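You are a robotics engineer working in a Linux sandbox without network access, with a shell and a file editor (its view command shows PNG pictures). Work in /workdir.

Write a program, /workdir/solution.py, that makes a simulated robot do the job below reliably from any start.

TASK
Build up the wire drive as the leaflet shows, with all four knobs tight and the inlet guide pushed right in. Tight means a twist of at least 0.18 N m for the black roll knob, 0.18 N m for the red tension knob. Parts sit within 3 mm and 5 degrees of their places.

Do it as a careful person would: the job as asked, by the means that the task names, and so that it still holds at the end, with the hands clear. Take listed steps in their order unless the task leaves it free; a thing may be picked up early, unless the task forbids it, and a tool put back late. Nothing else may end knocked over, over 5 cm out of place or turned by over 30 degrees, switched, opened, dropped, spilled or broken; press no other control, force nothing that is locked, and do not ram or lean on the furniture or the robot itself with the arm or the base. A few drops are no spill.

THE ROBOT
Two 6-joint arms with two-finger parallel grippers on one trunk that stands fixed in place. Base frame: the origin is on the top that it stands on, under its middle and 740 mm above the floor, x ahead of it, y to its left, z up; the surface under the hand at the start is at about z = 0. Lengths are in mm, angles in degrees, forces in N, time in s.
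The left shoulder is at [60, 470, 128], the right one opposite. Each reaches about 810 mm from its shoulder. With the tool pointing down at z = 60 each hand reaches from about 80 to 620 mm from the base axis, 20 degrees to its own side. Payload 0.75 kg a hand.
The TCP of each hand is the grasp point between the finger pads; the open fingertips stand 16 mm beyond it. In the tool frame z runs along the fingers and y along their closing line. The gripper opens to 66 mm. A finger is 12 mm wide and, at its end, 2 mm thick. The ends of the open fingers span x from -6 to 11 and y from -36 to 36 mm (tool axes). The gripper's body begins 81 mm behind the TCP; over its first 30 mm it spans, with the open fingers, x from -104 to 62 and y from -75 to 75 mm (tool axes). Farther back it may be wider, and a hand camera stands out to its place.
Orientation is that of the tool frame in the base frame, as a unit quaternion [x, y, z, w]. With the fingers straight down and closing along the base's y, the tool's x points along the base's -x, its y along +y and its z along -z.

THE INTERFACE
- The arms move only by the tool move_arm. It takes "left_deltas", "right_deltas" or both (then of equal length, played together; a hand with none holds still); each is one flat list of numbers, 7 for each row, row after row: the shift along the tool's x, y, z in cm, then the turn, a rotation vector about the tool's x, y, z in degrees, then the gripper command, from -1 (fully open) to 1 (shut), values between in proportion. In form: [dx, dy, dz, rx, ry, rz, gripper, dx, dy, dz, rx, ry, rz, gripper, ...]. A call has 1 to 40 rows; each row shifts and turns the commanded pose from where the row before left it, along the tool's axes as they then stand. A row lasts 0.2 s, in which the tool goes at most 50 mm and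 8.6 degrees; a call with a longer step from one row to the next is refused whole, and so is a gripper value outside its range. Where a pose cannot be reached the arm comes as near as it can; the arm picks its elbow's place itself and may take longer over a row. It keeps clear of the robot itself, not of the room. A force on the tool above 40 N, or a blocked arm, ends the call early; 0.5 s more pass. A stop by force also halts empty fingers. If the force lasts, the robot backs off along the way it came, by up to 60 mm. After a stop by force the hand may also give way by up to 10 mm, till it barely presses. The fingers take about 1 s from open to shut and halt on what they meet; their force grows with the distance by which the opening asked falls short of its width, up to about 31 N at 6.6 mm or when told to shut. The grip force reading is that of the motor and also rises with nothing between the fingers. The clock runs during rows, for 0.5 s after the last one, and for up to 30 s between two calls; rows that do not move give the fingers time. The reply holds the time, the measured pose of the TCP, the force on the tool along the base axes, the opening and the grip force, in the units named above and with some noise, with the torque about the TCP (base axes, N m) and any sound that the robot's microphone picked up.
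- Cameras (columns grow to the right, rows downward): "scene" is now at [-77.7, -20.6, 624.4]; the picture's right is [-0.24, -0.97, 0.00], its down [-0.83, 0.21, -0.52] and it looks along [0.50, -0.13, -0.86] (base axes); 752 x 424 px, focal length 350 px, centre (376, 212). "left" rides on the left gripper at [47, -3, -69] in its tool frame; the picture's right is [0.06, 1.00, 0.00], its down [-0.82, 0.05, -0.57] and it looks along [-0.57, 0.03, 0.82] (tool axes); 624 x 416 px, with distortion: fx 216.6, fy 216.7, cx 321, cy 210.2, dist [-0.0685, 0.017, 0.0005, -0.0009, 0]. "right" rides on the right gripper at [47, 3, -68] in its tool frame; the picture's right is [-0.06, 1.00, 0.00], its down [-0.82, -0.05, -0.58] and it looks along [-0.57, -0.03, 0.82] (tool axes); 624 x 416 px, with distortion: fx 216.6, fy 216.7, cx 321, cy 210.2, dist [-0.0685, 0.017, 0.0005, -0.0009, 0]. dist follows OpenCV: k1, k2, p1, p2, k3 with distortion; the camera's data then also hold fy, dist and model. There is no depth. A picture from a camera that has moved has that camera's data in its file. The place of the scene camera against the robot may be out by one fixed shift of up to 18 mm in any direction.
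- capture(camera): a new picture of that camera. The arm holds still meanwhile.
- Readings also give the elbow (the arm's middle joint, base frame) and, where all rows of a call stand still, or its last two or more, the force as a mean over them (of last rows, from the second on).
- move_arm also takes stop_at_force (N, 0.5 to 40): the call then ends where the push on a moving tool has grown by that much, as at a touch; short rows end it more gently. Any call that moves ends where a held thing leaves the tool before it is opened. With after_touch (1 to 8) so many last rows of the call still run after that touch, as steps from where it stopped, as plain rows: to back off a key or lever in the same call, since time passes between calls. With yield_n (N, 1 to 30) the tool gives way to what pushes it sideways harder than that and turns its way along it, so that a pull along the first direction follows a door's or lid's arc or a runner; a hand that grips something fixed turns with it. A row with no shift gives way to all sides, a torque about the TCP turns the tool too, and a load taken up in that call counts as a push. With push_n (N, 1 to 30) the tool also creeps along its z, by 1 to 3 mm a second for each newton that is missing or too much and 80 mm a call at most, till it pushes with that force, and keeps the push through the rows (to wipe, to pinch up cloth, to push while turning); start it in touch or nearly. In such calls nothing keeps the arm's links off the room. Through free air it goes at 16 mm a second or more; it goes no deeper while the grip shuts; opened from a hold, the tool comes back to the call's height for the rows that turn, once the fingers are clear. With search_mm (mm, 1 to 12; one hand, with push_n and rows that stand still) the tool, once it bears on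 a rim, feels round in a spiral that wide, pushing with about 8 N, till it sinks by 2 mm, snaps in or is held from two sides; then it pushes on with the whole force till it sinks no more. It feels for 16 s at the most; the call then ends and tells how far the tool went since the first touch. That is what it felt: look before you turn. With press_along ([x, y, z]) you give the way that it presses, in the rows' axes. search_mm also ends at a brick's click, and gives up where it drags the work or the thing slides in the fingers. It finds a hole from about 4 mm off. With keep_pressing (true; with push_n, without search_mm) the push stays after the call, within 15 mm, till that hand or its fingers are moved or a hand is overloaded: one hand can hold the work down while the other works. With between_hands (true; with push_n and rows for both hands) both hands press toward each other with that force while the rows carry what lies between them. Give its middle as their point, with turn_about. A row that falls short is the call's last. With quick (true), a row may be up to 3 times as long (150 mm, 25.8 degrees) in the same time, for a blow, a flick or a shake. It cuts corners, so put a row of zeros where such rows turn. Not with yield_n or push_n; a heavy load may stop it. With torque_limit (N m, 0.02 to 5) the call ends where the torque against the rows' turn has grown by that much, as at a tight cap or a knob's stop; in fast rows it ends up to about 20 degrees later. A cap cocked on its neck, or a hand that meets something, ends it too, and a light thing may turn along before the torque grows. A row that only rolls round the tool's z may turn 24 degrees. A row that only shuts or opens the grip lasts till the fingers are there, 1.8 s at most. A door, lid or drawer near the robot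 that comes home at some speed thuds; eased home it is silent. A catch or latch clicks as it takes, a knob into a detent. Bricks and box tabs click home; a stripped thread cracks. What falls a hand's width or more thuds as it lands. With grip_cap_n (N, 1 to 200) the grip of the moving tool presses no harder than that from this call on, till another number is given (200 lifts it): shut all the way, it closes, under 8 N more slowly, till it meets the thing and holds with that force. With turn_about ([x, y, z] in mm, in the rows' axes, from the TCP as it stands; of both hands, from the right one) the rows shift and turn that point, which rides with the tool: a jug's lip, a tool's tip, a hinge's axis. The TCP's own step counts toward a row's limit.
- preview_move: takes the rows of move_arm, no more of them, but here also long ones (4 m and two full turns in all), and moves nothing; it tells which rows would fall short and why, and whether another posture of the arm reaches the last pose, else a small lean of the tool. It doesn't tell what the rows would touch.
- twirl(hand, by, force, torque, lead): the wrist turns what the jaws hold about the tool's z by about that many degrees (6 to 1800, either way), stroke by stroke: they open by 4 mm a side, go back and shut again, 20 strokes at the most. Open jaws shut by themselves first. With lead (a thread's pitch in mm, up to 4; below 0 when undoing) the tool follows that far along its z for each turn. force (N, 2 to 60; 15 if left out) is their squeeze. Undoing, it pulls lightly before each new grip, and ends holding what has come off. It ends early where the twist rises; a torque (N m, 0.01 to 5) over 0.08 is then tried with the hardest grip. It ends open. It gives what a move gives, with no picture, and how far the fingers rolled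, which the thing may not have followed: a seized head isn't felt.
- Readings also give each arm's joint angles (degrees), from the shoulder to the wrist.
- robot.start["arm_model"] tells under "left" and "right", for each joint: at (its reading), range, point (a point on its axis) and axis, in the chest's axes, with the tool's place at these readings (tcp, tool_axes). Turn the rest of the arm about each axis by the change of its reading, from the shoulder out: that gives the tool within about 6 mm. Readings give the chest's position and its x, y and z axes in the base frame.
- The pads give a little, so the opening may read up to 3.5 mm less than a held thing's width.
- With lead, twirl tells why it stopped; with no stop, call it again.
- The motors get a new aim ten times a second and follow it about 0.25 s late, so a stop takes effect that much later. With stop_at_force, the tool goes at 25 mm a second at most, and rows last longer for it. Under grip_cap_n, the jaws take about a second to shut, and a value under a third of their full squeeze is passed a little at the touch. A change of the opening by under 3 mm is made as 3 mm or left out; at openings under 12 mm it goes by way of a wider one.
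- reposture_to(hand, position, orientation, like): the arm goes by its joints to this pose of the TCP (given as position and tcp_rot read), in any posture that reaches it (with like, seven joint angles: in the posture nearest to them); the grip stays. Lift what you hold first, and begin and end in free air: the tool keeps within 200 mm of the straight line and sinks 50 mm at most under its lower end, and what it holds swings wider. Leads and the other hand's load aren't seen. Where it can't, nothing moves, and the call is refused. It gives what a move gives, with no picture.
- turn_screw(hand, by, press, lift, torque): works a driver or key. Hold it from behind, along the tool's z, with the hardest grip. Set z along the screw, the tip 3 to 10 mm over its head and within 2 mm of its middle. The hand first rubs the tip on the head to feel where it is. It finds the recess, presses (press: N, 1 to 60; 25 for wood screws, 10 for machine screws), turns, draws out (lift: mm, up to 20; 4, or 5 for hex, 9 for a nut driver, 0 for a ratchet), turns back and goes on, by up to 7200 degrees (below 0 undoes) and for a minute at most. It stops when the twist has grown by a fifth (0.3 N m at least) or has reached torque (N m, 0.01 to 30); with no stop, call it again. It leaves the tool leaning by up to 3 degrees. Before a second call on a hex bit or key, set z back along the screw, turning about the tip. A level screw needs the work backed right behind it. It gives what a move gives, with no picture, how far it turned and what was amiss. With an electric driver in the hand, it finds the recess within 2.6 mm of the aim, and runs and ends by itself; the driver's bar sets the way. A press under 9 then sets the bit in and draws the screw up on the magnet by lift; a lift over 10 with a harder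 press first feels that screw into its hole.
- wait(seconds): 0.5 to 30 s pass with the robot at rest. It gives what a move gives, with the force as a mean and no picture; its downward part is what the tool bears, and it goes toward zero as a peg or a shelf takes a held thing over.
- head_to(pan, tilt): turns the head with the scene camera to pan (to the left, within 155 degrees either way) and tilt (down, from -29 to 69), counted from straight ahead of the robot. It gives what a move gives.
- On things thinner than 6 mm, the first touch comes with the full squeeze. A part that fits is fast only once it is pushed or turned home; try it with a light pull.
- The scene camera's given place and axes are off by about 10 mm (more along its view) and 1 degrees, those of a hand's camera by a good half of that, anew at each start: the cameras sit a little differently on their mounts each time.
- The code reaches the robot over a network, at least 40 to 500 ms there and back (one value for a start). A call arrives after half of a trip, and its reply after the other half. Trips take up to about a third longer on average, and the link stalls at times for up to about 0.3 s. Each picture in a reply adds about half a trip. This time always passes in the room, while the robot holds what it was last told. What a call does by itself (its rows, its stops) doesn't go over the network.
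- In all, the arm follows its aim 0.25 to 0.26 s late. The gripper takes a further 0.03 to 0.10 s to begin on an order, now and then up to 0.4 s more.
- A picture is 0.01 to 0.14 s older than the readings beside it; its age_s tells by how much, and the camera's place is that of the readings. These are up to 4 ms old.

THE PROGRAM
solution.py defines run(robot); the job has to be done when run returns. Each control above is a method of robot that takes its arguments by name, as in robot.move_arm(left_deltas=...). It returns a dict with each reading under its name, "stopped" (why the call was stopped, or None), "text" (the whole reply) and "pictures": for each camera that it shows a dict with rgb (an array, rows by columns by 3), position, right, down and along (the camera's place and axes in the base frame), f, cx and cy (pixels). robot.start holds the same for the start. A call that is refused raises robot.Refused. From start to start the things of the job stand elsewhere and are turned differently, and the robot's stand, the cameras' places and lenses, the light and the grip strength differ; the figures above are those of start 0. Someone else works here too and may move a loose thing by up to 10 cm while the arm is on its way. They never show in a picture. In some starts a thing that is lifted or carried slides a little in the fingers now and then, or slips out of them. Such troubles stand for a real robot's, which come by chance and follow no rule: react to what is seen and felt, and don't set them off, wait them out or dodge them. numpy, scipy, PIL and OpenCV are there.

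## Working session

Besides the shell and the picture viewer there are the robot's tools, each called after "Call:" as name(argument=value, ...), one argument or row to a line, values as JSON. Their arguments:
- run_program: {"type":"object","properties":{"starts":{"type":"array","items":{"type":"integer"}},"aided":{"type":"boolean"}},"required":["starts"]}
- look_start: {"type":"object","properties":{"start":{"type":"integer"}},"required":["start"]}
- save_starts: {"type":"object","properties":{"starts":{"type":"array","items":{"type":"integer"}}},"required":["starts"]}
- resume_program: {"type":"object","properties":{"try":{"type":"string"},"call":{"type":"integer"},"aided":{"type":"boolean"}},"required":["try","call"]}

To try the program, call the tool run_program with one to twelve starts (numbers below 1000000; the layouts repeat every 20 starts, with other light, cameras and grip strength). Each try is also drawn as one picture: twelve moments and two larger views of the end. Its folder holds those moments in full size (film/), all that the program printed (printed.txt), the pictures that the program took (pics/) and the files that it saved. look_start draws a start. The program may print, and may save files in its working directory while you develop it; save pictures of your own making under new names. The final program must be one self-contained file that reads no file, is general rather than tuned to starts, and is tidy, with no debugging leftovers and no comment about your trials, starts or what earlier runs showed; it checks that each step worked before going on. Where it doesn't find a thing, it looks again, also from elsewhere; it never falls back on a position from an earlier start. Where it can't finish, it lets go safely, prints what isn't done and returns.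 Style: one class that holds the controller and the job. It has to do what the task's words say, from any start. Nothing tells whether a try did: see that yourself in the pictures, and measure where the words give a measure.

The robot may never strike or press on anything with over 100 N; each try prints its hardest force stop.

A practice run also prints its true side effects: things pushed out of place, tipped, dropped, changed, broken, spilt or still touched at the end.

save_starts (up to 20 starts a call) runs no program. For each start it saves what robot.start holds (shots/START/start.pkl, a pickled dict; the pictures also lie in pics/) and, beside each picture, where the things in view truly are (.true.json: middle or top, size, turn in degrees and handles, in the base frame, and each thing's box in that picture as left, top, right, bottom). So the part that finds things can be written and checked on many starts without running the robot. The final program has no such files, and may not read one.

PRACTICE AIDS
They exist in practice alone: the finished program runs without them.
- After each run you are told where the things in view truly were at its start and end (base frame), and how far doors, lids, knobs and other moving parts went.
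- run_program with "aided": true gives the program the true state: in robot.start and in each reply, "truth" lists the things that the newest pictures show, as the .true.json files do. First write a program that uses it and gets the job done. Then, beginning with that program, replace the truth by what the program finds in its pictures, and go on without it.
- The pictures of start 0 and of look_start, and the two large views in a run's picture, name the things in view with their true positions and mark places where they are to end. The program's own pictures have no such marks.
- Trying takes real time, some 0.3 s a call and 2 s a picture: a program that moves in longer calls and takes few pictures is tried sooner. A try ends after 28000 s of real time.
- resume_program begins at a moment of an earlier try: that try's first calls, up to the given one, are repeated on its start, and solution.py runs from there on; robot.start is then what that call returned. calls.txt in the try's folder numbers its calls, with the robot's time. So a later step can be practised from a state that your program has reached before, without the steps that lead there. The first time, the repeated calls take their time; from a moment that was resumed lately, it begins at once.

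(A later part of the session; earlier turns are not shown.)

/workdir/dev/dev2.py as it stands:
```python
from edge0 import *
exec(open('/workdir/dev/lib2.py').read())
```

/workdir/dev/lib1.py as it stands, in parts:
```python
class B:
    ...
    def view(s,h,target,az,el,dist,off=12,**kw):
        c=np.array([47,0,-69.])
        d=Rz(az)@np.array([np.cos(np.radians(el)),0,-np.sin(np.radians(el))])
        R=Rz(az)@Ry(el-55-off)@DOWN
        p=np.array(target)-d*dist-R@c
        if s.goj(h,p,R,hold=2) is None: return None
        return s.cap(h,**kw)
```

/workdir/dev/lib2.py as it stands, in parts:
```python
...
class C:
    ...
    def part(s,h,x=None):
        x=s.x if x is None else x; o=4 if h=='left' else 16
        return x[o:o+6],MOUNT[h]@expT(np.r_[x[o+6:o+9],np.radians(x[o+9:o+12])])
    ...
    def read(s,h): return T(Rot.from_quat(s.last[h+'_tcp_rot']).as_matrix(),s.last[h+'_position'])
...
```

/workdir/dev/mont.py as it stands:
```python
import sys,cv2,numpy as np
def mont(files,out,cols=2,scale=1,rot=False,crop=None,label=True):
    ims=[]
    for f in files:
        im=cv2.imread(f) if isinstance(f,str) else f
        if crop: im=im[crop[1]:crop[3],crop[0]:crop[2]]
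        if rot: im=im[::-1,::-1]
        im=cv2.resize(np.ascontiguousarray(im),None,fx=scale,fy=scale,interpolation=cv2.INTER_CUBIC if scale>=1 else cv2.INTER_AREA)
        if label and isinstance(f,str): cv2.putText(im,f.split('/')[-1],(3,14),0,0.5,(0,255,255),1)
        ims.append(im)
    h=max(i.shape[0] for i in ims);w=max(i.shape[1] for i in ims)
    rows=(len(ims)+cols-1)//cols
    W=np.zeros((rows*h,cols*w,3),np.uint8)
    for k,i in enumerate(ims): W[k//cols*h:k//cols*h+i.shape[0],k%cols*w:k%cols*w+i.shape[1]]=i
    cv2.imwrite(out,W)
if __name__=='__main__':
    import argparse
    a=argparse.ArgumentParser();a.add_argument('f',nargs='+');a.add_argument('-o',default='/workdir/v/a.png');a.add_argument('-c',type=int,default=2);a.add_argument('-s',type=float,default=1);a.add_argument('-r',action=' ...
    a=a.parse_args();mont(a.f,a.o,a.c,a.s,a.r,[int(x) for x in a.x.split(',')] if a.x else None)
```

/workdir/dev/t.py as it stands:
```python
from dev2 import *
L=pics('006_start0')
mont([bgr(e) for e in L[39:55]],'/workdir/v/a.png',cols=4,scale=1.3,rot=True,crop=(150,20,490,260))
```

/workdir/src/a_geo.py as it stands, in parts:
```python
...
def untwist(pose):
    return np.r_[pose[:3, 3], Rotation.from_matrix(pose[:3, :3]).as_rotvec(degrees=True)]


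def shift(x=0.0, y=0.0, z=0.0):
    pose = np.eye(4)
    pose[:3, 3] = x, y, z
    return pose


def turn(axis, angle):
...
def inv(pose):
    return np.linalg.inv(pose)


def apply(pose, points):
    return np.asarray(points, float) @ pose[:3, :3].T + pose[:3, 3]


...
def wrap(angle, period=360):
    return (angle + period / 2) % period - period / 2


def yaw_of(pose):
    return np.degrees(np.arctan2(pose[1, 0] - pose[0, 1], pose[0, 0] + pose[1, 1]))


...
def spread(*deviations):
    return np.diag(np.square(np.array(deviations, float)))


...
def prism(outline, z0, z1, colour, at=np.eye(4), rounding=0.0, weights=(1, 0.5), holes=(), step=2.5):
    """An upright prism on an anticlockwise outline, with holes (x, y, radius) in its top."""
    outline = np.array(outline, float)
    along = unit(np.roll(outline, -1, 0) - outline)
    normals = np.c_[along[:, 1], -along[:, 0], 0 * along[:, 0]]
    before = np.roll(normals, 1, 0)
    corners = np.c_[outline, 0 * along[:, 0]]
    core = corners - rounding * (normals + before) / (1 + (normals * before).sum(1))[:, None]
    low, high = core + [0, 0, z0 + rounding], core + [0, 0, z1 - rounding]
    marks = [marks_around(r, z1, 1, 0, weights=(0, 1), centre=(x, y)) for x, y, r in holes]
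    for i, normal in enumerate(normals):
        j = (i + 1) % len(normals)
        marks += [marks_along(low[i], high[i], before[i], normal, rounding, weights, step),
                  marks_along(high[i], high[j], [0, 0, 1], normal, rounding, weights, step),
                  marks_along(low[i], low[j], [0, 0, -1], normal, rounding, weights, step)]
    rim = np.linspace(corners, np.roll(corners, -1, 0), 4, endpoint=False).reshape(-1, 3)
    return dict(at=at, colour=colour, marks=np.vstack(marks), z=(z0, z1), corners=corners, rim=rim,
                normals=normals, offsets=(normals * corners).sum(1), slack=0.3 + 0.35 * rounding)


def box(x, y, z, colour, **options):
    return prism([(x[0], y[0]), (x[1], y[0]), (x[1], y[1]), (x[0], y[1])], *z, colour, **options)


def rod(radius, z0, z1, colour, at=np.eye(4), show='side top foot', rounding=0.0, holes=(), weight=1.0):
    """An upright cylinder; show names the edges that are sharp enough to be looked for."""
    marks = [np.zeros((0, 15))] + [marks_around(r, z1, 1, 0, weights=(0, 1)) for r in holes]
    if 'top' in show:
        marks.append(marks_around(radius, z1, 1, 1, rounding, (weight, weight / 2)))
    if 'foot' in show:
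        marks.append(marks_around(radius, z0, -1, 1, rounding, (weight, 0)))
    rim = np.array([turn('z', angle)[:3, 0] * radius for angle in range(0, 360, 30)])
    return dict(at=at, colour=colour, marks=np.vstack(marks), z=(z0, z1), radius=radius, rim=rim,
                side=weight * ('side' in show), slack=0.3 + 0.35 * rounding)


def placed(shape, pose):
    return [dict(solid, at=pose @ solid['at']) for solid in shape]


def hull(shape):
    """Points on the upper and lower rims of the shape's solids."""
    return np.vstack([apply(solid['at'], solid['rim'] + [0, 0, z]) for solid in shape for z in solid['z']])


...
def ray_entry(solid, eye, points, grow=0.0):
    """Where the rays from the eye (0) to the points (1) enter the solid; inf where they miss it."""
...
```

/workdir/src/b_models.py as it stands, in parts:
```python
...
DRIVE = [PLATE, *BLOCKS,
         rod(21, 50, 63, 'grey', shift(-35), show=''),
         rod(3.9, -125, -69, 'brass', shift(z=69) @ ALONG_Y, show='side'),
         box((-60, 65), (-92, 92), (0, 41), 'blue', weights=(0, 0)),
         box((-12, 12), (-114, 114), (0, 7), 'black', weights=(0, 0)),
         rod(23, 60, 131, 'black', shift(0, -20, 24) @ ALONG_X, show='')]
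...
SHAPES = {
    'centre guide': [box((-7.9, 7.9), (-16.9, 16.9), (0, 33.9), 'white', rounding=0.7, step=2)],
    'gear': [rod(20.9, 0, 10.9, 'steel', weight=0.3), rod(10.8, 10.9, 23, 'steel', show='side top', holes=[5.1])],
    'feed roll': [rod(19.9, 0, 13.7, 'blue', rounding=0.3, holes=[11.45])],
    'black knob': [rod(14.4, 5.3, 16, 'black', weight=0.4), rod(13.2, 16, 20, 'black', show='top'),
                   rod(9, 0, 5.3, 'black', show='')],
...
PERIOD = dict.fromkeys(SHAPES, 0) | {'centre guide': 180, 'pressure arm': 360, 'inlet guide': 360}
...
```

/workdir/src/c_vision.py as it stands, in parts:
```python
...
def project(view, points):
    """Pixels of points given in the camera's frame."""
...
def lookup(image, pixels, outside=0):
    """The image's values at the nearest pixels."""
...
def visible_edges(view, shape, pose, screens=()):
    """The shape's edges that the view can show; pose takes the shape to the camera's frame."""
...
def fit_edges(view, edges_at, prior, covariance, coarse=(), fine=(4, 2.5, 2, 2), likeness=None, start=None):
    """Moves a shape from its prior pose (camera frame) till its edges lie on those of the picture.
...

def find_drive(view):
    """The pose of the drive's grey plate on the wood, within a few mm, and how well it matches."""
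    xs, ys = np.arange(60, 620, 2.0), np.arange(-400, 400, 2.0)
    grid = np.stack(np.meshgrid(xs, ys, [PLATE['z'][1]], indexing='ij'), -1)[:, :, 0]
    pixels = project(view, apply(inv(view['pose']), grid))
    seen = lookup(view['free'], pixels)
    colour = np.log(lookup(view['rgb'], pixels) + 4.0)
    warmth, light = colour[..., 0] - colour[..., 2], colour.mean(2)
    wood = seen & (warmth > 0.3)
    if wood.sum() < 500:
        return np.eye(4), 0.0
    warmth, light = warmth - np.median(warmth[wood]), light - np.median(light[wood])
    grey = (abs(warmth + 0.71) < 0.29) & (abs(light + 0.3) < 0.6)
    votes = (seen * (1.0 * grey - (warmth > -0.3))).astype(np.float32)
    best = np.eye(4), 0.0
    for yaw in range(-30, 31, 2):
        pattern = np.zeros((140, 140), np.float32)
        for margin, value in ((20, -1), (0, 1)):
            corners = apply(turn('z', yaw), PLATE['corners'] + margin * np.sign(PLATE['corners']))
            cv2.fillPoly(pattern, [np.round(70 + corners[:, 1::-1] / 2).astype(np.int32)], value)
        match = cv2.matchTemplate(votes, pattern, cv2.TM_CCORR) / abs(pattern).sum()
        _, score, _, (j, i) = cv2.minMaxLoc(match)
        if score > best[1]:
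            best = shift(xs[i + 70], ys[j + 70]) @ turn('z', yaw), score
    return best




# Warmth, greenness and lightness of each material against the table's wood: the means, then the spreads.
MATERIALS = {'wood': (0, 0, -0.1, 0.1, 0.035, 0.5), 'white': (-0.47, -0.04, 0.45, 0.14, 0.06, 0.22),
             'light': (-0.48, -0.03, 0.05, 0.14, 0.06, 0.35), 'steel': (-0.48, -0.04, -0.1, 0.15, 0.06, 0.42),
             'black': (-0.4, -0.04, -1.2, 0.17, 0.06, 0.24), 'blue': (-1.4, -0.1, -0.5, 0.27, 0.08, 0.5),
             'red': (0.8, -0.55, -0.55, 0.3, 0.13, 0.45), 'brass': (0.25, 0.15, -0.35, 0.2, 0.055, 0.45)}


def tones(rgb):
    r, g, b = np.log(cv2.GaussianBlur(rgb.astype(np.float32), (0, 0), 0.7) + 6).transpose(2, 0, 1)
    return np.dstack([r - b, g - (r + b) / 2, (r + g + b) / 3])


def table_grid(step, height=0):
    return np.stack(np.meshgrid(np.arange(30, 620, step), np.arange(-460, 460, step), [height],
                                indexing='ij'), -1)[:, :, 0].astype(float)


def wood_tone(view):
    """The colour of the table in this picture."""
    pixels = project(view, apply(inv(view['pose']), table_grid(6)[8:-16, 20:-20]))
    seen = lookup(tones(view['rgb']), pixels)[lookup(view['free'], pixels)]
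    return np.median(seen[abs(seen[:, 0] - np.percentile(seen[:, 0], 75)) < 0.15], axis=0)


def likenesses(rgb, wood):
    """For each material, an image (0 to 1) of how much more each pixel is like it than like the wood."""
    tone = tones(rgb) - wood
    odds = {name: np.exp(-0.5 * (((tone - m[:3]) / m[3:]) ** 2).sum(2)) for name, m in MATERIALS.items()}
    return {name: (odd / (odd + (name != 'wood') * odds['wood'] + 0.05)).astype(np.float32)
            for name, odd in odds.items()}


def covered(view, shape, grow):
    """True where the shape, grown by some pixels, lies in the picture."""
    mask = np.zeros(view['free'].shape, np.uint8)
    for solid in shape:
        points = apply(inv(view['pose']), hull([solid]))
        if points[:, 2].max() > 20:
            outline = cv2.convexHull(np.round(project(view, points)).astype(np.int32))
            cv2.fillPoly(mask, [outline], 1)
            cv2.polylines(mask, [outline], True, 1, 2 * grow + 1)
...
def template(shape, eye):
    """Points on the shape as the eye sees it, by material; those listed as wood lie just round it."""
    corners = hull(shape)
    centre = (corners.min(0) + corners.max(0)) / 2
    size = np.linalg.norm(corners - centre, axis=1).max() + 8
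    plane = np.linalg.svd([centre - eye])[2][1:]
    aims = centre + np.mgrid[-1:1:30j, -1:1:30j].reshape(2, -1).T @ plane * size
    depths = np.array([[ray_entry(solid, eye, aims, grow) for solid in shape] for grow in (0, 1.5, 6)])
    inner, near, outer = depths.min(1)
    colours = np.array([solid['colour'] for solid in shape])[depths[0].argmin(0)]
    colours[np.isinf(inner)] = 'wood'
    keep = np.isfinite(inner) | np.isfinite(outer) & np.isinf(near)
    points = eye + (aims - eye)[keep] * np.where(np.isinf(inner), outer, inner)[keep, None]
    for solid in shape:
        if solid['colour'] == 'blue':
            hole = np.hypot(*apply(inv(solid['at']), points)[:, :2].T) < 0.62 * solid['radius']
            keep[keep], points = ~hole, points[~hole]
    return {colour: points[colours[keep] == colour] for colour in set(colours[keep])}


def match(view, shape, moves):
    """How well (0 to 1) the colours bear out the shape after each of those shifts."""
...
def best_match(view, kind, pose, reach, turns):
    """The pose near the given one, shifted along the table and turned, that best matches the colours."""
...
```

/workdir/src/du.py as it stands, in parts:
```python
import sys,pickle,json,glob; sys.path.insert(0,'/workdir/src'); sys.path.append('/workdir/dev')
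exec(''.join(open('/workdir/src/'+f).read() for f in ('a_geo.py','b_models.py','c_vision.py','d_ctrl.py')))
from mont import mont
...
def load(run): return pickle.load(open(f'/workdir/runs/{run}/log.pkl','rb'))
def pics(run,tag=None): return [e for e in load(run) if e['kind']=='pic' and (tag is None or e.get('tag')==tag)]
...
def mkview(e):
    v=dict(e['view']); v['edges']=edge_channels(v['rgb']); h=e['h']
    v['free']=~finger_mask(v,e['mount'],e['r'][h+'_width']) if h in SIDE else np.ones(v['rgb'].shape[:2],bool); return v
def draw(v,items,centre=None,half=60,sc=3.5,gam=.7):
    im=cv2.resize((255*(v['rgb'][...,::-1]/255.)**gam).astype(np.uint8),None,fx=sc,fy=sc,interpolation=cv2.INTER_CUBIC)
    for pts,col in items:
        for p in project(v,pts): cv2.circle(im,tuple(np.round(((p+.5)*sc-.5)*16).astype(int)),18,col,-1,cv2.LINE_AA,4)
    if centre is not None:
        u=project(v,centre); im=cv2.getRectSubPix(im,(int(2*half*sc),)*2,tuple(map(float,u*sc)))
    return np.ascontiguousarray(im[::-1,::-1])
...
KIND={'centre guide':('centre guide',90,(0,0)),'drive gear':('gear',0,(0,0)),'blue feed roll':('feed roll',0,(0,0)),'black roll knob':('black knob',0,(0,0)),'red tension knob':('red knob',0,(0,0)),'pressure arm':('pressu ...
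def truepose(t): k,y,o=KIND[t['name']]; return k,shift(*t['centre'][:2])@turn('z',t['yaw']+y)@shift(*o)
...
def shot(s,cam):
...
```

```bash
cd /workdir/src; python - <<'E'
s=open('c_vision.py').read()
s=s.replace("""    colours = np.array([solid['colour'] for solid in shape])[depths[0].argmin(0)]
    colours[np.isinf(inner)] = 'wood'
""","""    colours = np.where(np.isinf(inner), 'wood', np.array([solid['colour'] for solid in shape])[depths[0].argmin(0)])
""")
open('c_vision.py','w').write(s)
E
time python t.py 2>&1 | cut -c1-1500 | head -70
```

```text
0.6283519268035889
(False, 'black knob') 136 found 90 [0.5  0.63 0.68] med [1. 0. 0.] p90 [2.   2.05 0.  ]
(False, 'centre guide') 68 found 22 [0.61 0.68 0.77] med [-0.1  0.  -2. ] p90 [1.92 3.09 5.9 ]
(False, 'feed roll') 136 found 71 [0.52 0.67 0.72] med [1.  0.5 0. ] p90 [2.  2.5 0. ]
(False, 'gear') 136 found 75 [0.49 0.62 0.75] med [0.5 1.5 0. ] p90 [2.5 3.  0. ]
(False, 'inlet guide') 68 found 40 [0.54 0.69 0.76] med [ 0.28 -0.36  1.  ] p90 [1.52 2.58 3.  ]
(False, 'pressure arm') 136 found 49 [0.49 0.6  0.63] med [ 0.44 -0.42 -0.  ] p90 [3.16 2.85 7.  ]
(False, 'red knob') 136 found 59 [0.56 0.67 0.76] med [ 0.5 -0.5  0. ] p90 [1. 1. 0.]
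(True, 'black knob') 80 found 74 [0.49 0.53 0.56] med [0.5 0.  0. ] p90 [2.35 2.   0.  ]
(True, 'centre guide') 40 found 40 [0.71 0.79 0.82] med [0.02 0.17 0.  ] p90 [2.3  1.75 4.1 ]
(True, 'feed roll') 80 found 77 [0.53 0.6  0.63] med [0.5 0.  0. ] p90 [1.5 1.  0. ]
(True, 'gear') 80 found 78 [0.66 0.71 0.74] med [2.5 1.5 0. ] p90 [2.5 2.  0. ]
(True, 'inlet guide') 40 found 40 [0.69 0.72 0.76] med [-0.  -0.2  0. ] p90 [0.87 1.5  4.1 ]
(True, 'pressure arm') 80 found 74 [0.55 0.68 0.73] med [ 1.25 -0.38 -0.  ] p90 [2.61 2.25 9.  ]
(True, 'red knob') 80 found 80 [0.57 0.64 0.68] med [ 0.5 -0.5  0. ] p90 [1.5 1.  0. ]
363
Counter({('centre guide', ''): 119, ('gear', 'pressure arm'): 113, ('gear', 'centre guide'): 58, ('black knob', ''): 27, ('centre guide', 'pressure arm'): 23, ('black knob', 'pressure arm'): 12, ('centre guide', 'drive gear'): 4, ('gear', ''): 2, ('centre guide', 'centre guide'): 2, ('pressure arm', 'drive gear'): 2, ('pressure arm', 'pressure arm'): 1})
(0, 'scene', 'centre guide', np.float64(0.48), array([511.,  64.]), '', np.float64(0.7))
(0, 'scene', 'centre guide', np.float64(0.46), array([ 521., -319.]), '', np.float64(0.75))
(0, 'scene', 'gear', np.float64(0.63), array([ 326., -280.]), 'pressure arm', np.float64(0.56))
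(0, 'left', 'centre guide', np.float64(0.52), array([512.,  65.]), '', np.float64(0.72))
(0, 'right', 'centre guide', np.float64(0.48), array([ 522., -321.]), '', np.float64(0.78))
(1, 'scene', 'centre guide', np.float64(0.47), array([508., 192.]), '', np.float64(0.73))
(1, 'scene', 'centre guide', np.float64(0.49), array([ 532., -204.]), '', np.float64(0.57))
(1, 'scene', 'black knob', np.float64(0.45), array([612., 264.]), '', np.float64(0.73))
(1, 'left', 'centre guide', np.float64(0.48), array([510., 194.]), '', np.float64(0.8))
(1, 'left', 'black knob', np.float64(0.46), array([402., 341.]), '', 0)
(1, 'right', 'centre guide', np.float64(0.51), array([ 533., -204.]), '', np.float64(0.79))
(2, 'scene', 'centre guide', np.float64(0.46), array([ 521., -280.]), '', np.float64(0.69))
(2, 'scene', 'centre guide', np.float64(0.49), array([558., 105.]), '', np.float64(0.65))
(2, 'left', 'centre guide', np.float64(0.5), array([564., 116.]), '', np.float64(0.71))
(2, 'left', 'gear', np.float64(0.56), array([ 422., -328.]), 'pressure arm', np.float64(0.52))
(2, 'right', 'centre guide', np.float64(0.47), array([ 521., -282.]), '', 0)
(2, 'right', 'gear', np.float64(0.48), array([ 420., -328.]), 'pressure arm', 0)
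(3, 'scene', 'centre guide', np.float64(0.47), array([506., 194.]), '', np.float64(0.69))
(3, 'scene', 'black knob', np.float64(0.46), array([ 562., -350.]), '', np.float64(0.78))
(3, 'left', 'centre guide', np.float64(0.5), array([514., 202.]), '', np.float64(0.8))
(3, 'left', 'gear', np.float64(0.57), array([ 410., -156.]), 'pressure arm', 0)
(3, 'right', 'centre guide', np.float64(0.52), array([ 520., -194.]), '', np.float64(0.76))
(4, 'scene', 'centre guide', np.float64(0.46), array([ 528., -336.]), '', np.float64(0.77))
(4, 'scene', 'centre guide', np.float64(0.46), array([574.,  48.]), '', 0)
(4, 'scene', 'black knob', np.float64(0.46), array([604., 310.]), '', np.float64(0.6))
(5, 'scene', 'centre guide', np.float64(0.47), array([ 546., -236.]), '', np.float64(0.71))
(5, 'scene', 'centre guide', np.float64(0.48), array([578., 160.]), '', np.float64(0.63))
(6, 'scene', 'centre guide', np.float64(0.48), array([ 450., -244.]), '', np.float64(0.54))
(6, 'scene', 'centre guide', np.float64(0.49), array([450., 152.]), '', 0)
(6, 'left', 'centre guide', np.float64(0.51), array([460., 163.]), '', np.float64(0.63))
(6, 'left', 'gear', np.float64(0.65), array([ 431., -434.]), 'pressure arm', np.float64(0.48))
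(6, 'left', 'black knob', np.float64(0.49), array([412., 196.]), '', np.float64(0.63))
(6, 'right', 'centre guide', np.float64(0.49), array([ 446., -234.]), '', np.float64(0.66))
(6, 'right', 'centre guide', np.float64(0.52), array([450., 149.]), '', np.float64(0.57))
(6, 'right', 'gear', np.float64(0.47), array([ 450., -374.]), '', 0)
(7, 'scene', 'centre guide', np.float64(0.48), array([571., 178.]), '', np.float64(0.72))
(7, 'left', 'centre guide', np.float64(0.5), array([578., 188.]), '', np.float64(0.81))
(7, 'right', 'centre guide', np.float64(0.47), array([ 574., -208.]), '', np.float64(0.62))
(7, 'right', 'gear', np.float64(0.6), array([315., 108.]), 'centre guide', np.float64(0.51))
(7, 'right', 'black knob', np.float64(0.49), array([ 465., -330.]), '', 0)
(8, 'scene', 'centre guide', np.float64(0.47), array([554., 120.]), '', 0)
(8, 'scene', 'gear', np.float64(0.52), array([ 439., -128.]), 'pressure arm', 0)
(8, 'left', 'gear', np.float64(0.55), array([ 398., -274.]), 'pressure arm', 0)
(8, 'right', 'centre guide', np.float64(0.46), array([555., 120.]), '', np.float64(0.49))
(8, 'right', 'gear', np.float64(0.54), array([ 440., -130.]), 'pressure arm', np.float64(0.49))
(9, 'scene', 'centre guide', np.float64(0.48), array([563., 238.]), '', 0)
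(9, 'scene', 'gear', np.float64(0.72), array([224., 292.]), 'centre guide', np.float64(0.71))
(9, 'scene', 'gear', np.float64(0.56), array([ 566., -228.]), 'pressure arm', np.float64(0.5))
(9, 'scene', 'black knob', np.float64(0.46), array([589., 448.]), '', np.float64(0.75))
(9, 'left', 'centre guide', np.float64(0.51), array([558., 228.]), '', np.float64(0.7))
(9, 'right', 'centre guide', np.float64(0.54), array([ 212., -124.]), 'pressure arm', np.float64(0.53))
(9, 'right', 'centre guide', np.float64(0.46), array([ 572., -158.]), '', 0)
(9, 'right', 'gear', np.float64(0.56), array([ 211., -128.]), 'pressure arm', np.float64(0.53))
real	1m38.276s
user	1m38.075s
sys	0m0.360s
```

```bash
cd /workdir/src; cat > t.py <<'E'
from du import *
ims=[]
for run in ('009_start10','009_start13'):
  for tag,idx in (('pressure arm',(0,1,3,5)),('centre guide',(1,3))):
    E=pics(run,tag)
    for e in [E[i%len(E)] for i in idx]:
        v=mkview(e); v['like']=likenesses(v['rgb'],wood_tone(v)); v['clear']=v['free']; k,P=truepose(e['thing'])
        P,sc=best_match(v,k,P,6,[0,5,-5]); prior=inv(v['pose'])@P
        M,cov,sh=fit_edges(v,lambda M:visible_edges(v,SHAPES[k],M),prior,spread(2,2,1,.7,.7,5),(),(6,4,2.5,2,2))
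        rows=visible_edges(v,SHAPES[k],M); print(k,round(sc,2),round(sh,2),match(v,placed(SHAPES[k],v['pose']@M),np.zeros((1,3))),untwist(inv(truepose(e['thing'])[1])@v['pose']@M))
        ims.append(draw(v,[(apply(M,rows[::3,:3]),(0,255,0))],apply(M,hull(SHAPES[k]).mean(0)),70,3))
mont(ims,'/workdir/v/a.png',cols=4)
E
rm -f ../v/a.png; python t.py
```

```text
pressure arm 0.69 0.92 [0.67] [ 6.1   1.07 -1.11  0.7  -0.4  -0.7 ]
pressure arm 0.36 0.91 [0.35] [ 6.97  0.75 -1.65  0.5   0.09 -0.64]
pressure arm 0.69 0.92 [0.67] [ 6.1   1.07 -1.11  0.7  -0.4  -0.7 ]
pressure arm 0.75 0.87 [0.75] [ 6.51  0.18 -1.42 -0.09  0.56 -0.98]
centre guide 0.87 1.0 [0.87] [-0.05 -5.69 -1.16  0.3  -0.04  0.32]
centre guide 0.77 0.99 [0.78] [ 0.25 -5.66 -1.06 -0.03  0.08  0.28]
pressure arm 0.78 0.92 [0.78] [ 4.23 -3.41  0.18  0.11 -0.2   0.46]
pressure arm 0.68 0.92 [0.68] [ 4.02 -3.77 -0.33  0.   -0.28  0.49]
pressure arm 0.77 0.93 [0.75] [ 4.31 -3.87 -0.26  0.07 -0.21  0.42]
pressure arm 0.45 0.87 [0.44] [ 4.25 -3.96 -0.32 -0.36 -0.18  0.11]
centre guide 0.87 1.0 [0.88] [ 4.15  1.22 -1.13 -0.04 -0.28  0.08]
centre guide 0.85 1.0 [0.85] [ 4.19  0.44 -0.29 -0.28 -0.2  -0.19]
```

View /workdir/v/a.png

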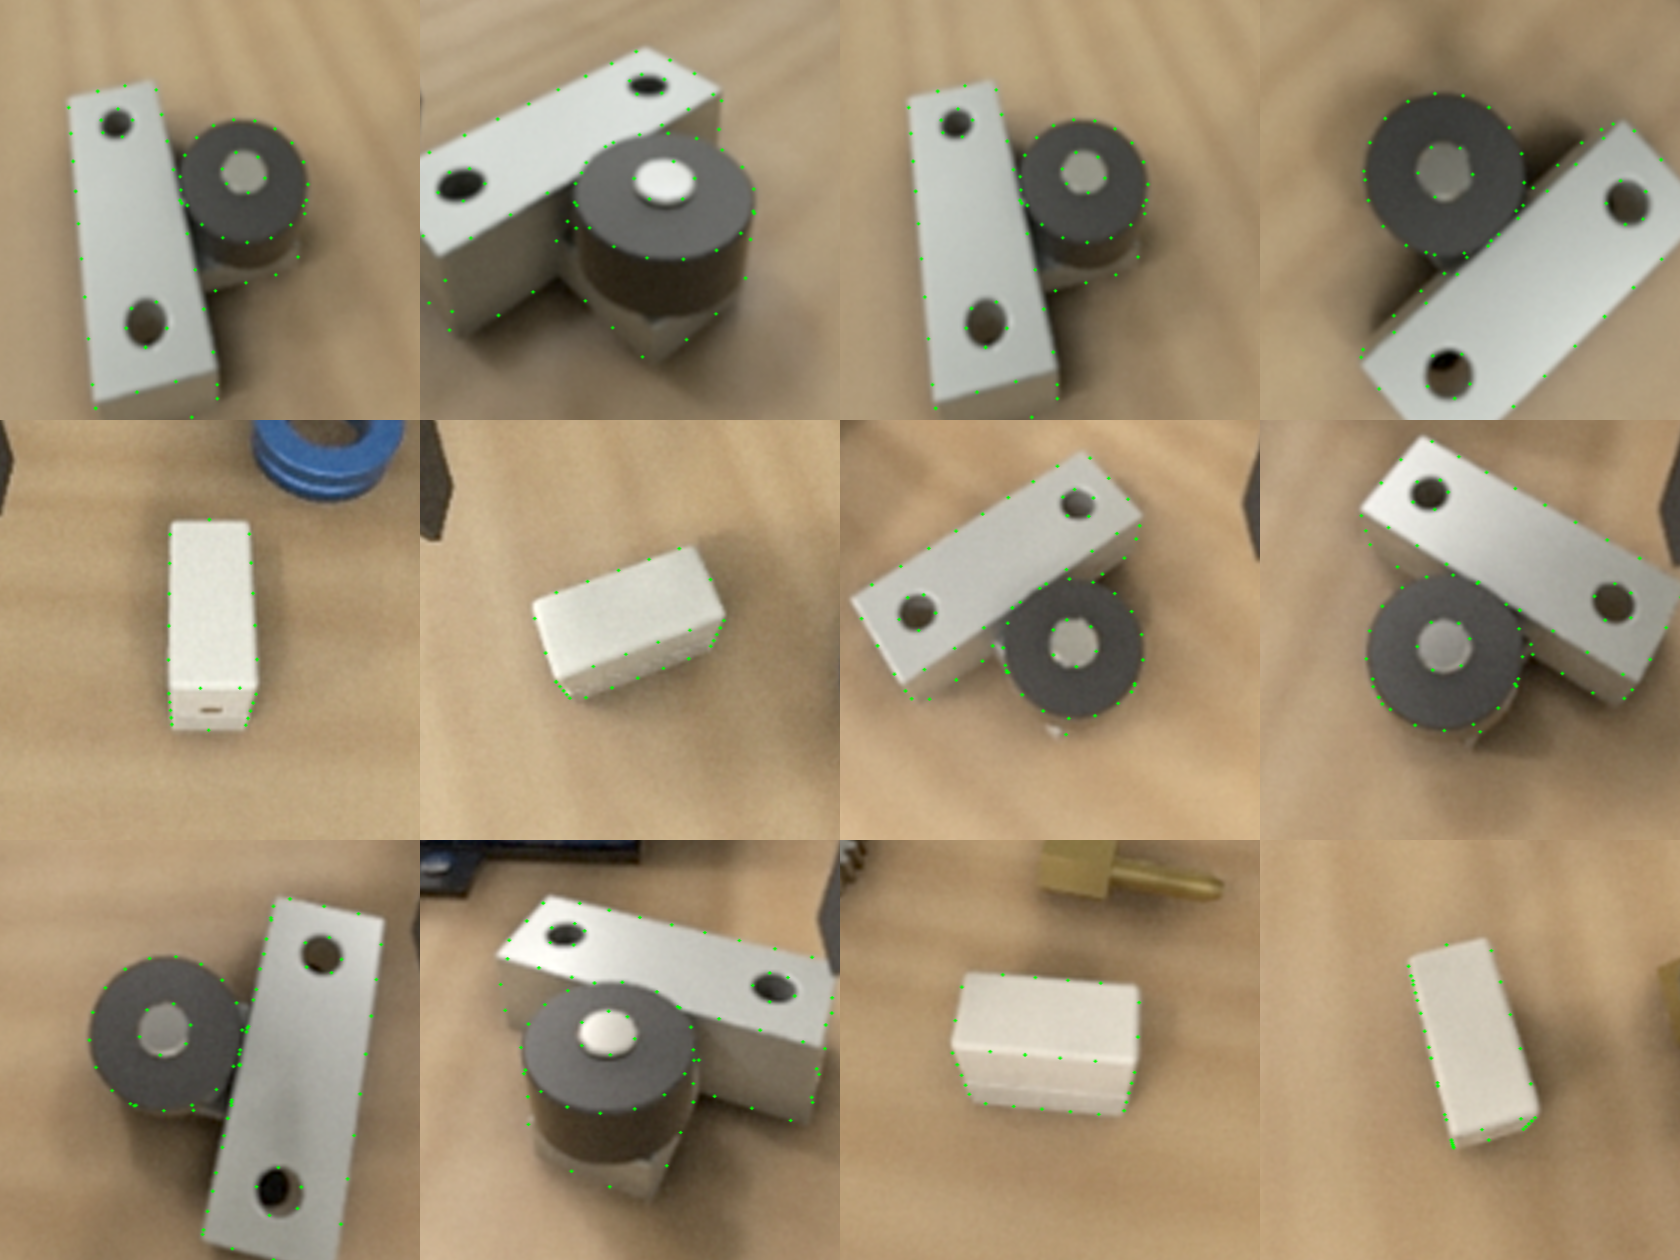

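```bash
cd /workdir/src; cat > col.py <<'E'
from du import *
S={}
def add(v,k,P,wood):
    F=tones(v['rgb'])-wood; sh=placed(SHAPES[k],P); eye=v['pose'][:3,3]; c=hull(sh); ce=(c.min(0)+c.max(0))/2; size=np.linalg.norm(c-ce,axis=1).max()+8
    aims=ce+np.mgrid[-1:1:30j,-1:1:30j].reshape(2,-1).T@np.linalg.svd([ce-eye])[2][1:]*size
    D=np.array([ray_entry(so,eye,aims) for so in sh]); D2=np.array([ray_entry(so,eye,aims,-1.5) for so in sh]); ok=np.isfinite(D2.min(0)); i=D.argmin(0)[ok]; pts=eye+(aims-eye)[ok]*D.min(0)[ok,None]
    px=project(v,apply(inv(v['pose']),pts)); fr=lookup(v['free'],px); t=lookup(F,px)
    for j,so in enumerate(sh):
        top=pts[:,2]>hull([so])[:,2].max()-.3
        for nm,m in (('top',top),('side',~top)):
            x=t[fr&m&(i==j)]
            if len(x): S.setdefault((so['colour'],nm),[]).append(x[np.random.randint(len(x),size=max(1,len(x)//4))])
for run in ('009_start10','009_start13'):
    for e in pics(run):
        if 'thing' not in e: continue
        v=mkview(e); w=wood_tone(v); v['like']=likenesses(v['rgb'],w); v['clear']=v['free']; k,P=truepose(e['thing'])
        P,sc=best_match(v,k,P,6,[0,5,-5] if PERIOD[k] else [0]); prior=inv(v['pose'])@P
        M,cov,sh=fit_edges(v,lambda M:visible_edges(v,SHAPES[k],M),prior,spread(2,2,1,.7,.7,5),(),(6,4,2.5,2,2))
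        for _ in range(3): add(v,k,v['pose']@M,w)
for s in range(60):
    for cam in ('scene','left','right'):
        v,th=shot(s,cam)
        if v is not None and v['res']<1:
            w=wood_tone(v)
            for t in th:
                k,P=truepose(t)
                if np.linalg.norm(P[:3,3]-v['pose'][:3,3])<(900 if cam=='scene' else 450): add(v,k,P,w)
for k,x in sorted(S.items()): x=np.vstack(x); print(k,len(x),*np.percentile(x,[5,20,50,80,95],axis=0).T)
E
python col.py
```

```text
('black', 'side') 2839 [-0.48 -0.37 -0.17  0.03  0.13] [-0.07 -0.05 -0.03  0.    0.03] [-1.75 -1.51 -1.28 -1.06 -0.68]
('black', 'top') 11608 [-0.53 -0.51 -0.46 -0.3  -0.08] [-0.07 -0.06 -0.05 -0.03 -0.  ] [-1.29 -1.14 -1.04 -0.9  -0.61]
('blue', 'side') 1847 [-1.69 -1.51 -1.23 -0.93 -0.61] [-0.17 -0.15 -0.12 -0.08 -0.04] [-1.07 -0.88 -0.63 -0.38 -0.2 ]
('blue', 'top') 12558 [-1.72 -1.6  -1.43 -0.85 -0.17] [-0.17 -0.14 -0.1  -0.06 -0.03] [-1.36 -0.81 -0.51 -0.38 -0.2 ]
('brass', 'side') 995 [0.01 0.18 0.33 0.52 0.69] [0.07 0.11 0.15 0.19 0.24] [-0.92 -0.74 -0.55 -0.26  0.05]
('brass', 'top') 1257 [0.04 0.15 0.2  0.25 0.34] [0.08 0.11 0.14 0.16 0.18] [-0.58 -0.46 -0.36 -0.16  0.09]
('light', 'side') 1539 [-0.53 -0.47 -0.35 -0.27 -0.15] [-0.05 -0.04 -0.03 -0.02 -0.  ] [-0.72 -0.41 -0.23 -0.06  0.32]
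('light', 'top') 3838 [-0.55 -0.54 -0.52 -0.48 -0.42] [-0.05 -0.04 -0.03 -0.02 -0.01] [-0.52 -0.04  0.11  0.18  0.32]
('red', 'side') 2761 [0.55 0.79 0.94 1.05 1.15] [-0.61 -0.55 -0.46 -0.34 -0.25] [-1.31 -0.99 -0.8  -0.64 -0.5 ]
('red', 'top') 6258 [0.54 0.73 0.83 0.9  0.98] [-0.66 -0.64 -0.6  -0.52 -0.38] [-0.77 -0.6  -0.53 -0.46 -0.34]
('steel', 'side') 2595 [-0.57 -0.54 -0.47 -0.18 -0.01] [-0.06 -0.05 -0.03 -0.02  0.01] [-0.99 -0.75 -0.47 -0.13  0.06]
('steel', 'top') 11187 [-0.55 -0.53 -0.5  -0.42 -0.29] [-0.06 -0.05 -0.04 -0.03 -0.02] [-0.91 -0.43 -0.26 -0.11  0.07]
('white', 'side') 1681 [-0.46 -0.42 -0.37 -0.31 -0.23] [-0.05 -0.05 -0.04 -0.03 -0.02] [-0.27 -0.01  0.19  0.35  0.48]
('white', 'top') 2553 [-0.51 -0.5  -0.48 -0.46 -0.43] [-0.05 -0.05 -0.04 -0.04 -0.03] [0.36 0.5  0.59 0.63 0.67]
```

```bash
cd /workdir/src; python - <<'E'
s=open('c_vision.py').read()
s=s[:s.index('def find_drive(view):')]
s+='''# Warmth, greenness and lightness of each material against the table's wood: the means, then the spreads.
# Walls look warmer and darker than tops, because the table lights them.
MATERIALS = {'wood': (0, 0, -0.1, 0.1, 0.035, 0.5), 'white': (-0.47, -0.04, 0.52, 0.14, 0.06, 0.2),
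             'light': (-0.5, -0.03, 0.12, 0.14, 0.06, 0.3), 'steel': (-0.48, -0.04, -0.12, 0.15, 0.06, 0.42),
             'black': (-0.42, -0.04, -1.05, 0.17, 0.06, 0.28), 'blue': (-1.4, -0.1, -0.45, 0.29, 0.08, 0.45),
             'red': (0.78, -0.55, -0.5, 0.3, 0.13, 0.4), 'brass': (0.2, 0.14, -0.3, 0.17, 0.055, 0.45)}
MATERIALS.update({name + ' wall': np.add(values, (0.16, 0.02, -0.3, 0.02, 0, 0.04))
                  for name, values in MATERIALS.items() if name != 'wood'})


def tones(rgb):
    r, g, b = np.log(cv2.GaussianBlur(rgb.astype(np.float32), (0, 0), 0.7) + 6).transpose(2, 0, 1)
    return np.dstack([r - b, g - (r + b) / 2, (r + g + b) / 3])


def level_grid(step, height=0):
    """Points of a level plane over the table, in rows along y."""
    return np.mgrid[0:760:step, -480:480:step, height:height + 1].transpose(1, 2, 3, 0)[:, :, 0]


def seen_at(view, image, points):
    return lookup(image, project(view, apply(inv(view['pose']), points)))


def wood_tone(view):
    """The colour of the table in this picture."""
    points = level_grid(6)[15:80, 25:-25]
    seen = seen_at(view, tones(view['rgb']), points)[seen_at(view, view['free'], points)]
    return np.median(seen[abs(seen[:, 0] - np.percentile(seen[:, 0], 75)) < 0.15], axis=0)


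def likenesses(rgb, wood):
    """For each material, an image (0 to 1) of how much more each pixel is like it than like the wood."""
    tone = (tones(rgb) - wood).astype(np.float32)
    odds = {name: np.exp(-0.5 * np.square((tone - np.float32(m[:3])) / np.float32(m[3:])).sum(2))
            for name, m in MATERIALS.items()}
    return {name: odd / (odd + (name != 'wood') * odds['wood'] + 0.05) for name, odd in odds.items()}


def find_patch(view, material, height, inner, outer):
    """The pose of a level rectangle of that material with wood round it, and how well it matches."""
    grid = level_grid(2, height)
    votes = seen_at(view, (view['like'][material] - view['like']['wood']) * view['free'], grid)
    votes = cv2.copyMakeBorder(votes, *[120] * 4, cv2.BORDER_CONSTANT)
    best = np.eye(4), 0.0
    for yaw in range(-30, 31, 2):
        pattern = np.zeros((241, 241), np.float32)
        for (x0, x1, y), value in ((outer, -1), (inner, 1)):
            corners = apply(turn('z', yaw), [(x0, -y, 0), (x1, -y, 0), (x1, y, 0), (x0, y, 0)])
            cv2.fillPoly(pattern, [np.round(120 + corners[:, 1::-1] / 2).astype(np.int32)], value)
        _, score, _, (j, i) = cv2.minMaxLoc(cv2.matchTemplate(votes, pattern, cv2.TM_CCORR) / abs(pattern).sum())
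        if score > best[1]:
            best = shift(*grid[i, j, :2]) @ turn('z', yaw), score
    return best


def find_drive(view):
    return find_patch(view, 'steel', 50, (-65, 70, 100), (-85, 90, 120))


def find_leaflet(view):
    return find_patch(view, 'white wall', 0, (0, 30, 215), (-25, 20, 235))


def covered(view, shape, grow):
    """True where the shape, grown by some pixels, lies in the picture."""
    mask = np.zeros(view['free'].shape, np.uint8)
    for solid in shape:
        points = apply(inv(view['pose']), hull([solid]))
        if points[:, 2].max() > 20:
            outline = cv2.convexHull(np.round(project(view, points)).astype(np.int32))
            cv2.fillPoly(mask, [outline], 1)
            cv2.polylines(mask, [outline], True, 1, 2 * grow + 1)
    return mask > 0


def template(shape, eye):
    """Points on the shape as the eye sees it, by material; those listed as wood lie just round it."""
    corners = hull(shape)
    centre = (corners.min(0) + corners.max(0)) / 2
    size = np.linalg.norm(corners - centre, axis=1).max() + 8
    aims = centre + np.mgrid[-1:1:30j, -1:1:30j].reshape(2, -1).T @ np.linalg.svd([centre - eye])[2][1:] * size
    depths = np.array([[ray_entry(solid, eye, aims, grow) for solid in shape] for grow in (0, 1.5, 6)])
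    inner, near, outer = depths.min(1)
    points = eye + (aims - eye) * np.minimum(np.where(np.isinf(inner), outer, inner), 9)[:, None]
    groups = [('wood', np.isfinite(outer) & np.isinf(near))]
    for solid, depth in zip(shape, depths[0]):
        hit = np.isfinite(depth) & (depth == inner)
        for x, y, radius in solid['holes']:
            hit &= np.hypot(*(apply(inv(solid['at']), points)[:, :2] - (x, y)).T) > radius + 1
        top = points[:, 2] > hull([solid])[:, 2].max() - 1.5
        groups += [(solid['colour'], hit & top), (solid['colour'] + ' wall', hit & ~top)]
    return [(material, points[chosen]) for material, chosen in groups if chosen.any()]


def match(view, shape, moves):
    """How well (0 to 1) the colours bear out the shape after each of those shifts."""
    back = inv(view['pose'])
    found, seen, counts = np.zeros((3, 2, len(moves)))
    for material, points in template(shape, view['pose'][:3, 3]):
        pixels = project(view, apply(back, points + moves[:, None]))
        clear, ring = lookup(view['clear'], pixels), int(material == 'wood')
        found[ring] += (lookup(view['like'][material], pixels) * clear).sum(1)
        seen[ring] += clear.sum(1)
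        counts[ring] += len(points)
    return np.prod((found + 0.6 * (counts - seen)) / np.maximum(counts, 1), axis=0) * (seen[0] > 0.45 * counts[0])


def best_match(view, kind, pose, reach, turns):
    """The pose near the given one, shifted along the table and turned, that best matches the colours."""
    score = 0.0
    for size, angles in ((reach, turns), (3, (0, -7, 7)), (1.5, (0, -3, 3))):
        moves = np.mgrid[-1:1:7j, -1:1:7j, 0:1].reshape(3, -1).T * size
        centre = shift(*hull(placed(SHAPES[kind], pose)).mean(0))
        poses = [centre @ turn('z', angle) @ inv(centre) @ pose for angle in angles[:len(turns)]]
        scores = np.array([match(view, placed(SHAPES[kind], p), moves) for p in poses])
        i, j = np.unravel_index(scores.argmax(), scores.shape)
        pose, score = shift(*moves[j]) @ poses[i], scores[i, j]
        if score < 0.3:
            break
    return pose, score


def find_parts(view, kinds):
    """The kind, pose and score of each part of those kinds that stands on the table in this picture."""
    found, eye = [], view['pose'][:3, 3]
    for kind in kinds:
        corners = hull(SHAPES[kind])
        centre = corners.mean(0)
        grid = level_grid(3, centre[2])
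        like = sum(view['like'][colour] for colour in {solid['colour'] for solid in SHAPES[kind]})
        like = seen_at(view, np.minimum(like, 1) * view['clear'], grid)
        size = np.sqrt(np.prod(np.ptp(corners, axis=0)[:2])) / 3
        blobs = cv2.GaussianBlur(like, (0, 0), 0.3 * size) - cv2.GaussianBlur(like, (0, 0), 0.9 * size)
        peaks = (blobs == cv2.dilate(blobs, np.ones((9, 9)))) & (blobs > 0.18)
        for x, y, _ in grid[peaks & (np.linalg.norm(grid - eye, axis=2) < 2.5 * eye[2])]:
            turns = range(0, PERIOD[kind], 20) or [0]
            found.append((kind, *best_match(view, kind, shift(x - centre[0], y - centre[1]), 12, turns)))
    return [part for part in found if part[2] > 0.45]
'''
open('c_vision.py','w').write(s)
s=open('a_geo.py').read()
s=s.replace("corners=corners, rim=rim,\n                normals","corners=corners, rim=rim, holes=holes,\n                normals")
s=s.replace("radius=radius, rim=rim,\n                side=weight","radius=radius, rim=rim,\n                holes=[(0, 0, r) for r in holes], side=weight")
open('a_geo.py','w').write(s)
s=open('b_models.py').read()
s=s.replace("\nLYING =","LEAFLET = [box((0, 4), (-215, 215), (0, 330), 'white', at=turn('y', 35))]\n\nLYING =")
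open('b_models.py','w').write(s)
E
cat > t.py <<'E'
from du import *
import time
R={}; FP=[]; LE=[]
for s in range(0,40):
  for cam in ('scene','left','right'):
    v,th=shot(s,cam)
    if v is None or v['res']>1: continue
    al=json.load(open(f'/workdir/shots/{s}/pics/000_{cam}.true.json'))['things']; th=[t for t in al if t['name'] in KIND and 'box' in t]
    t0=time.time(); v['like']=likenesses(v['rgb'],wood_tone(v))
    if cam=='scene':
        D,ds=find_drive(v); L,ls=find_leaflet(v); lt=[t for t in al if 'leaf' in t['name']][0]; d=inv(shift(*lt['centre'][:2])@turn('z',lt['yaw']+90))@L
        LE.append([wrap(D[0,3]-242,50),wrap(D[1,3],50),yaw_of(D),ds,*d[:2,3],yaw_of(d),ls,*lt['size']])
    v['clear']=v['free']&~covered(v,placed(DRIVE,D)+placed(LEAFLET,L),3)
    F=find_parts(v,SHAPES); dt=time.time()-t0; used=set()
    for t in th:
        k,P=truepose(t); c=[(i,f) for i,f in enumerate(F) if f[0]==k and np.linalg.norm(f[1][:2,3]-P[:2,3])<15]
        if c:
            used|={i for i,f in c}; f=max((f for i,f in c),key=lambda f:f[2]); d=inv(P)@f[1]; R.setdefault((cam=='scene',k),[]).append((f[2],*(d[:2,3] if PERIOD[k] else (f[1]-P)[:2,3]),wrap(yaw_of(d),PERIOD[k]) if PERIOD[k] else 0))
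        else: R.setdefault((cam=='scene',k),[]).append((0,0,0,0))
    for i,f in enumerate(F):
        if i not in used:
            n=min(th,key=lambda t:np.hypot(*(t['centre'][:2]-f[1][:2,3]))); dd=np.hypot(*(n['centre'][:2]-f[1][:2,3])); own=max([g[2] for g in F if g[0]==KIND[n['name']][0] and np.hypot(*(n['centre'][:2]-g[1][:2,3]))<25]+[0])
            FP.append((s,cam,f[0],round(float(f[2]),2),f[1][:2,3].round(),n['name'] if dd<40 else '',round(float(own),2)))
print(dt); print(np.percentile(LE,[0,10,50,90,100],axis=0))
for k,x in sorted(R.items()):
    x=np.array(x); ok=x[:,0]>0; print(k,len(x),'found',ok.sum(),np.percentile(x[ok,0],[5,25,50]),'med',np.median(x[ok,1:],0),'p90',np.percentile(abs(x[ok,1:]-np.median(x[ok,1:],0)),90,axis=0))
import collections
print(collections.Counter((f[2],f[5]) for f in FP))
for f in FP:
    if not f[5] and f[3]>.5 or f[5] and f[3]>f[6]: print(f)
E
time python t.py 2>&1 | cut -c1-600 | head -70
```

```text
Traceback (most recent call last):
  File "/workdir/src/t.py", line 11, in <module>
    D,ds=find_drive(v); L,ls=find_leaflet(v); lt=[t for t in al if 'leaf' in t['name']][0]; d=inv(shift(*lt['centre'][:2])@turn('z',lt['yaw']+90))@L
                                                 ~~~~~~~~~~~~~~~~~~~~~~~~~~~~~~~~~~~~~~^^^
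IndexError: list index out of range
real	0m49.838s
user	0m49.520s
sys	0m0.449s
```

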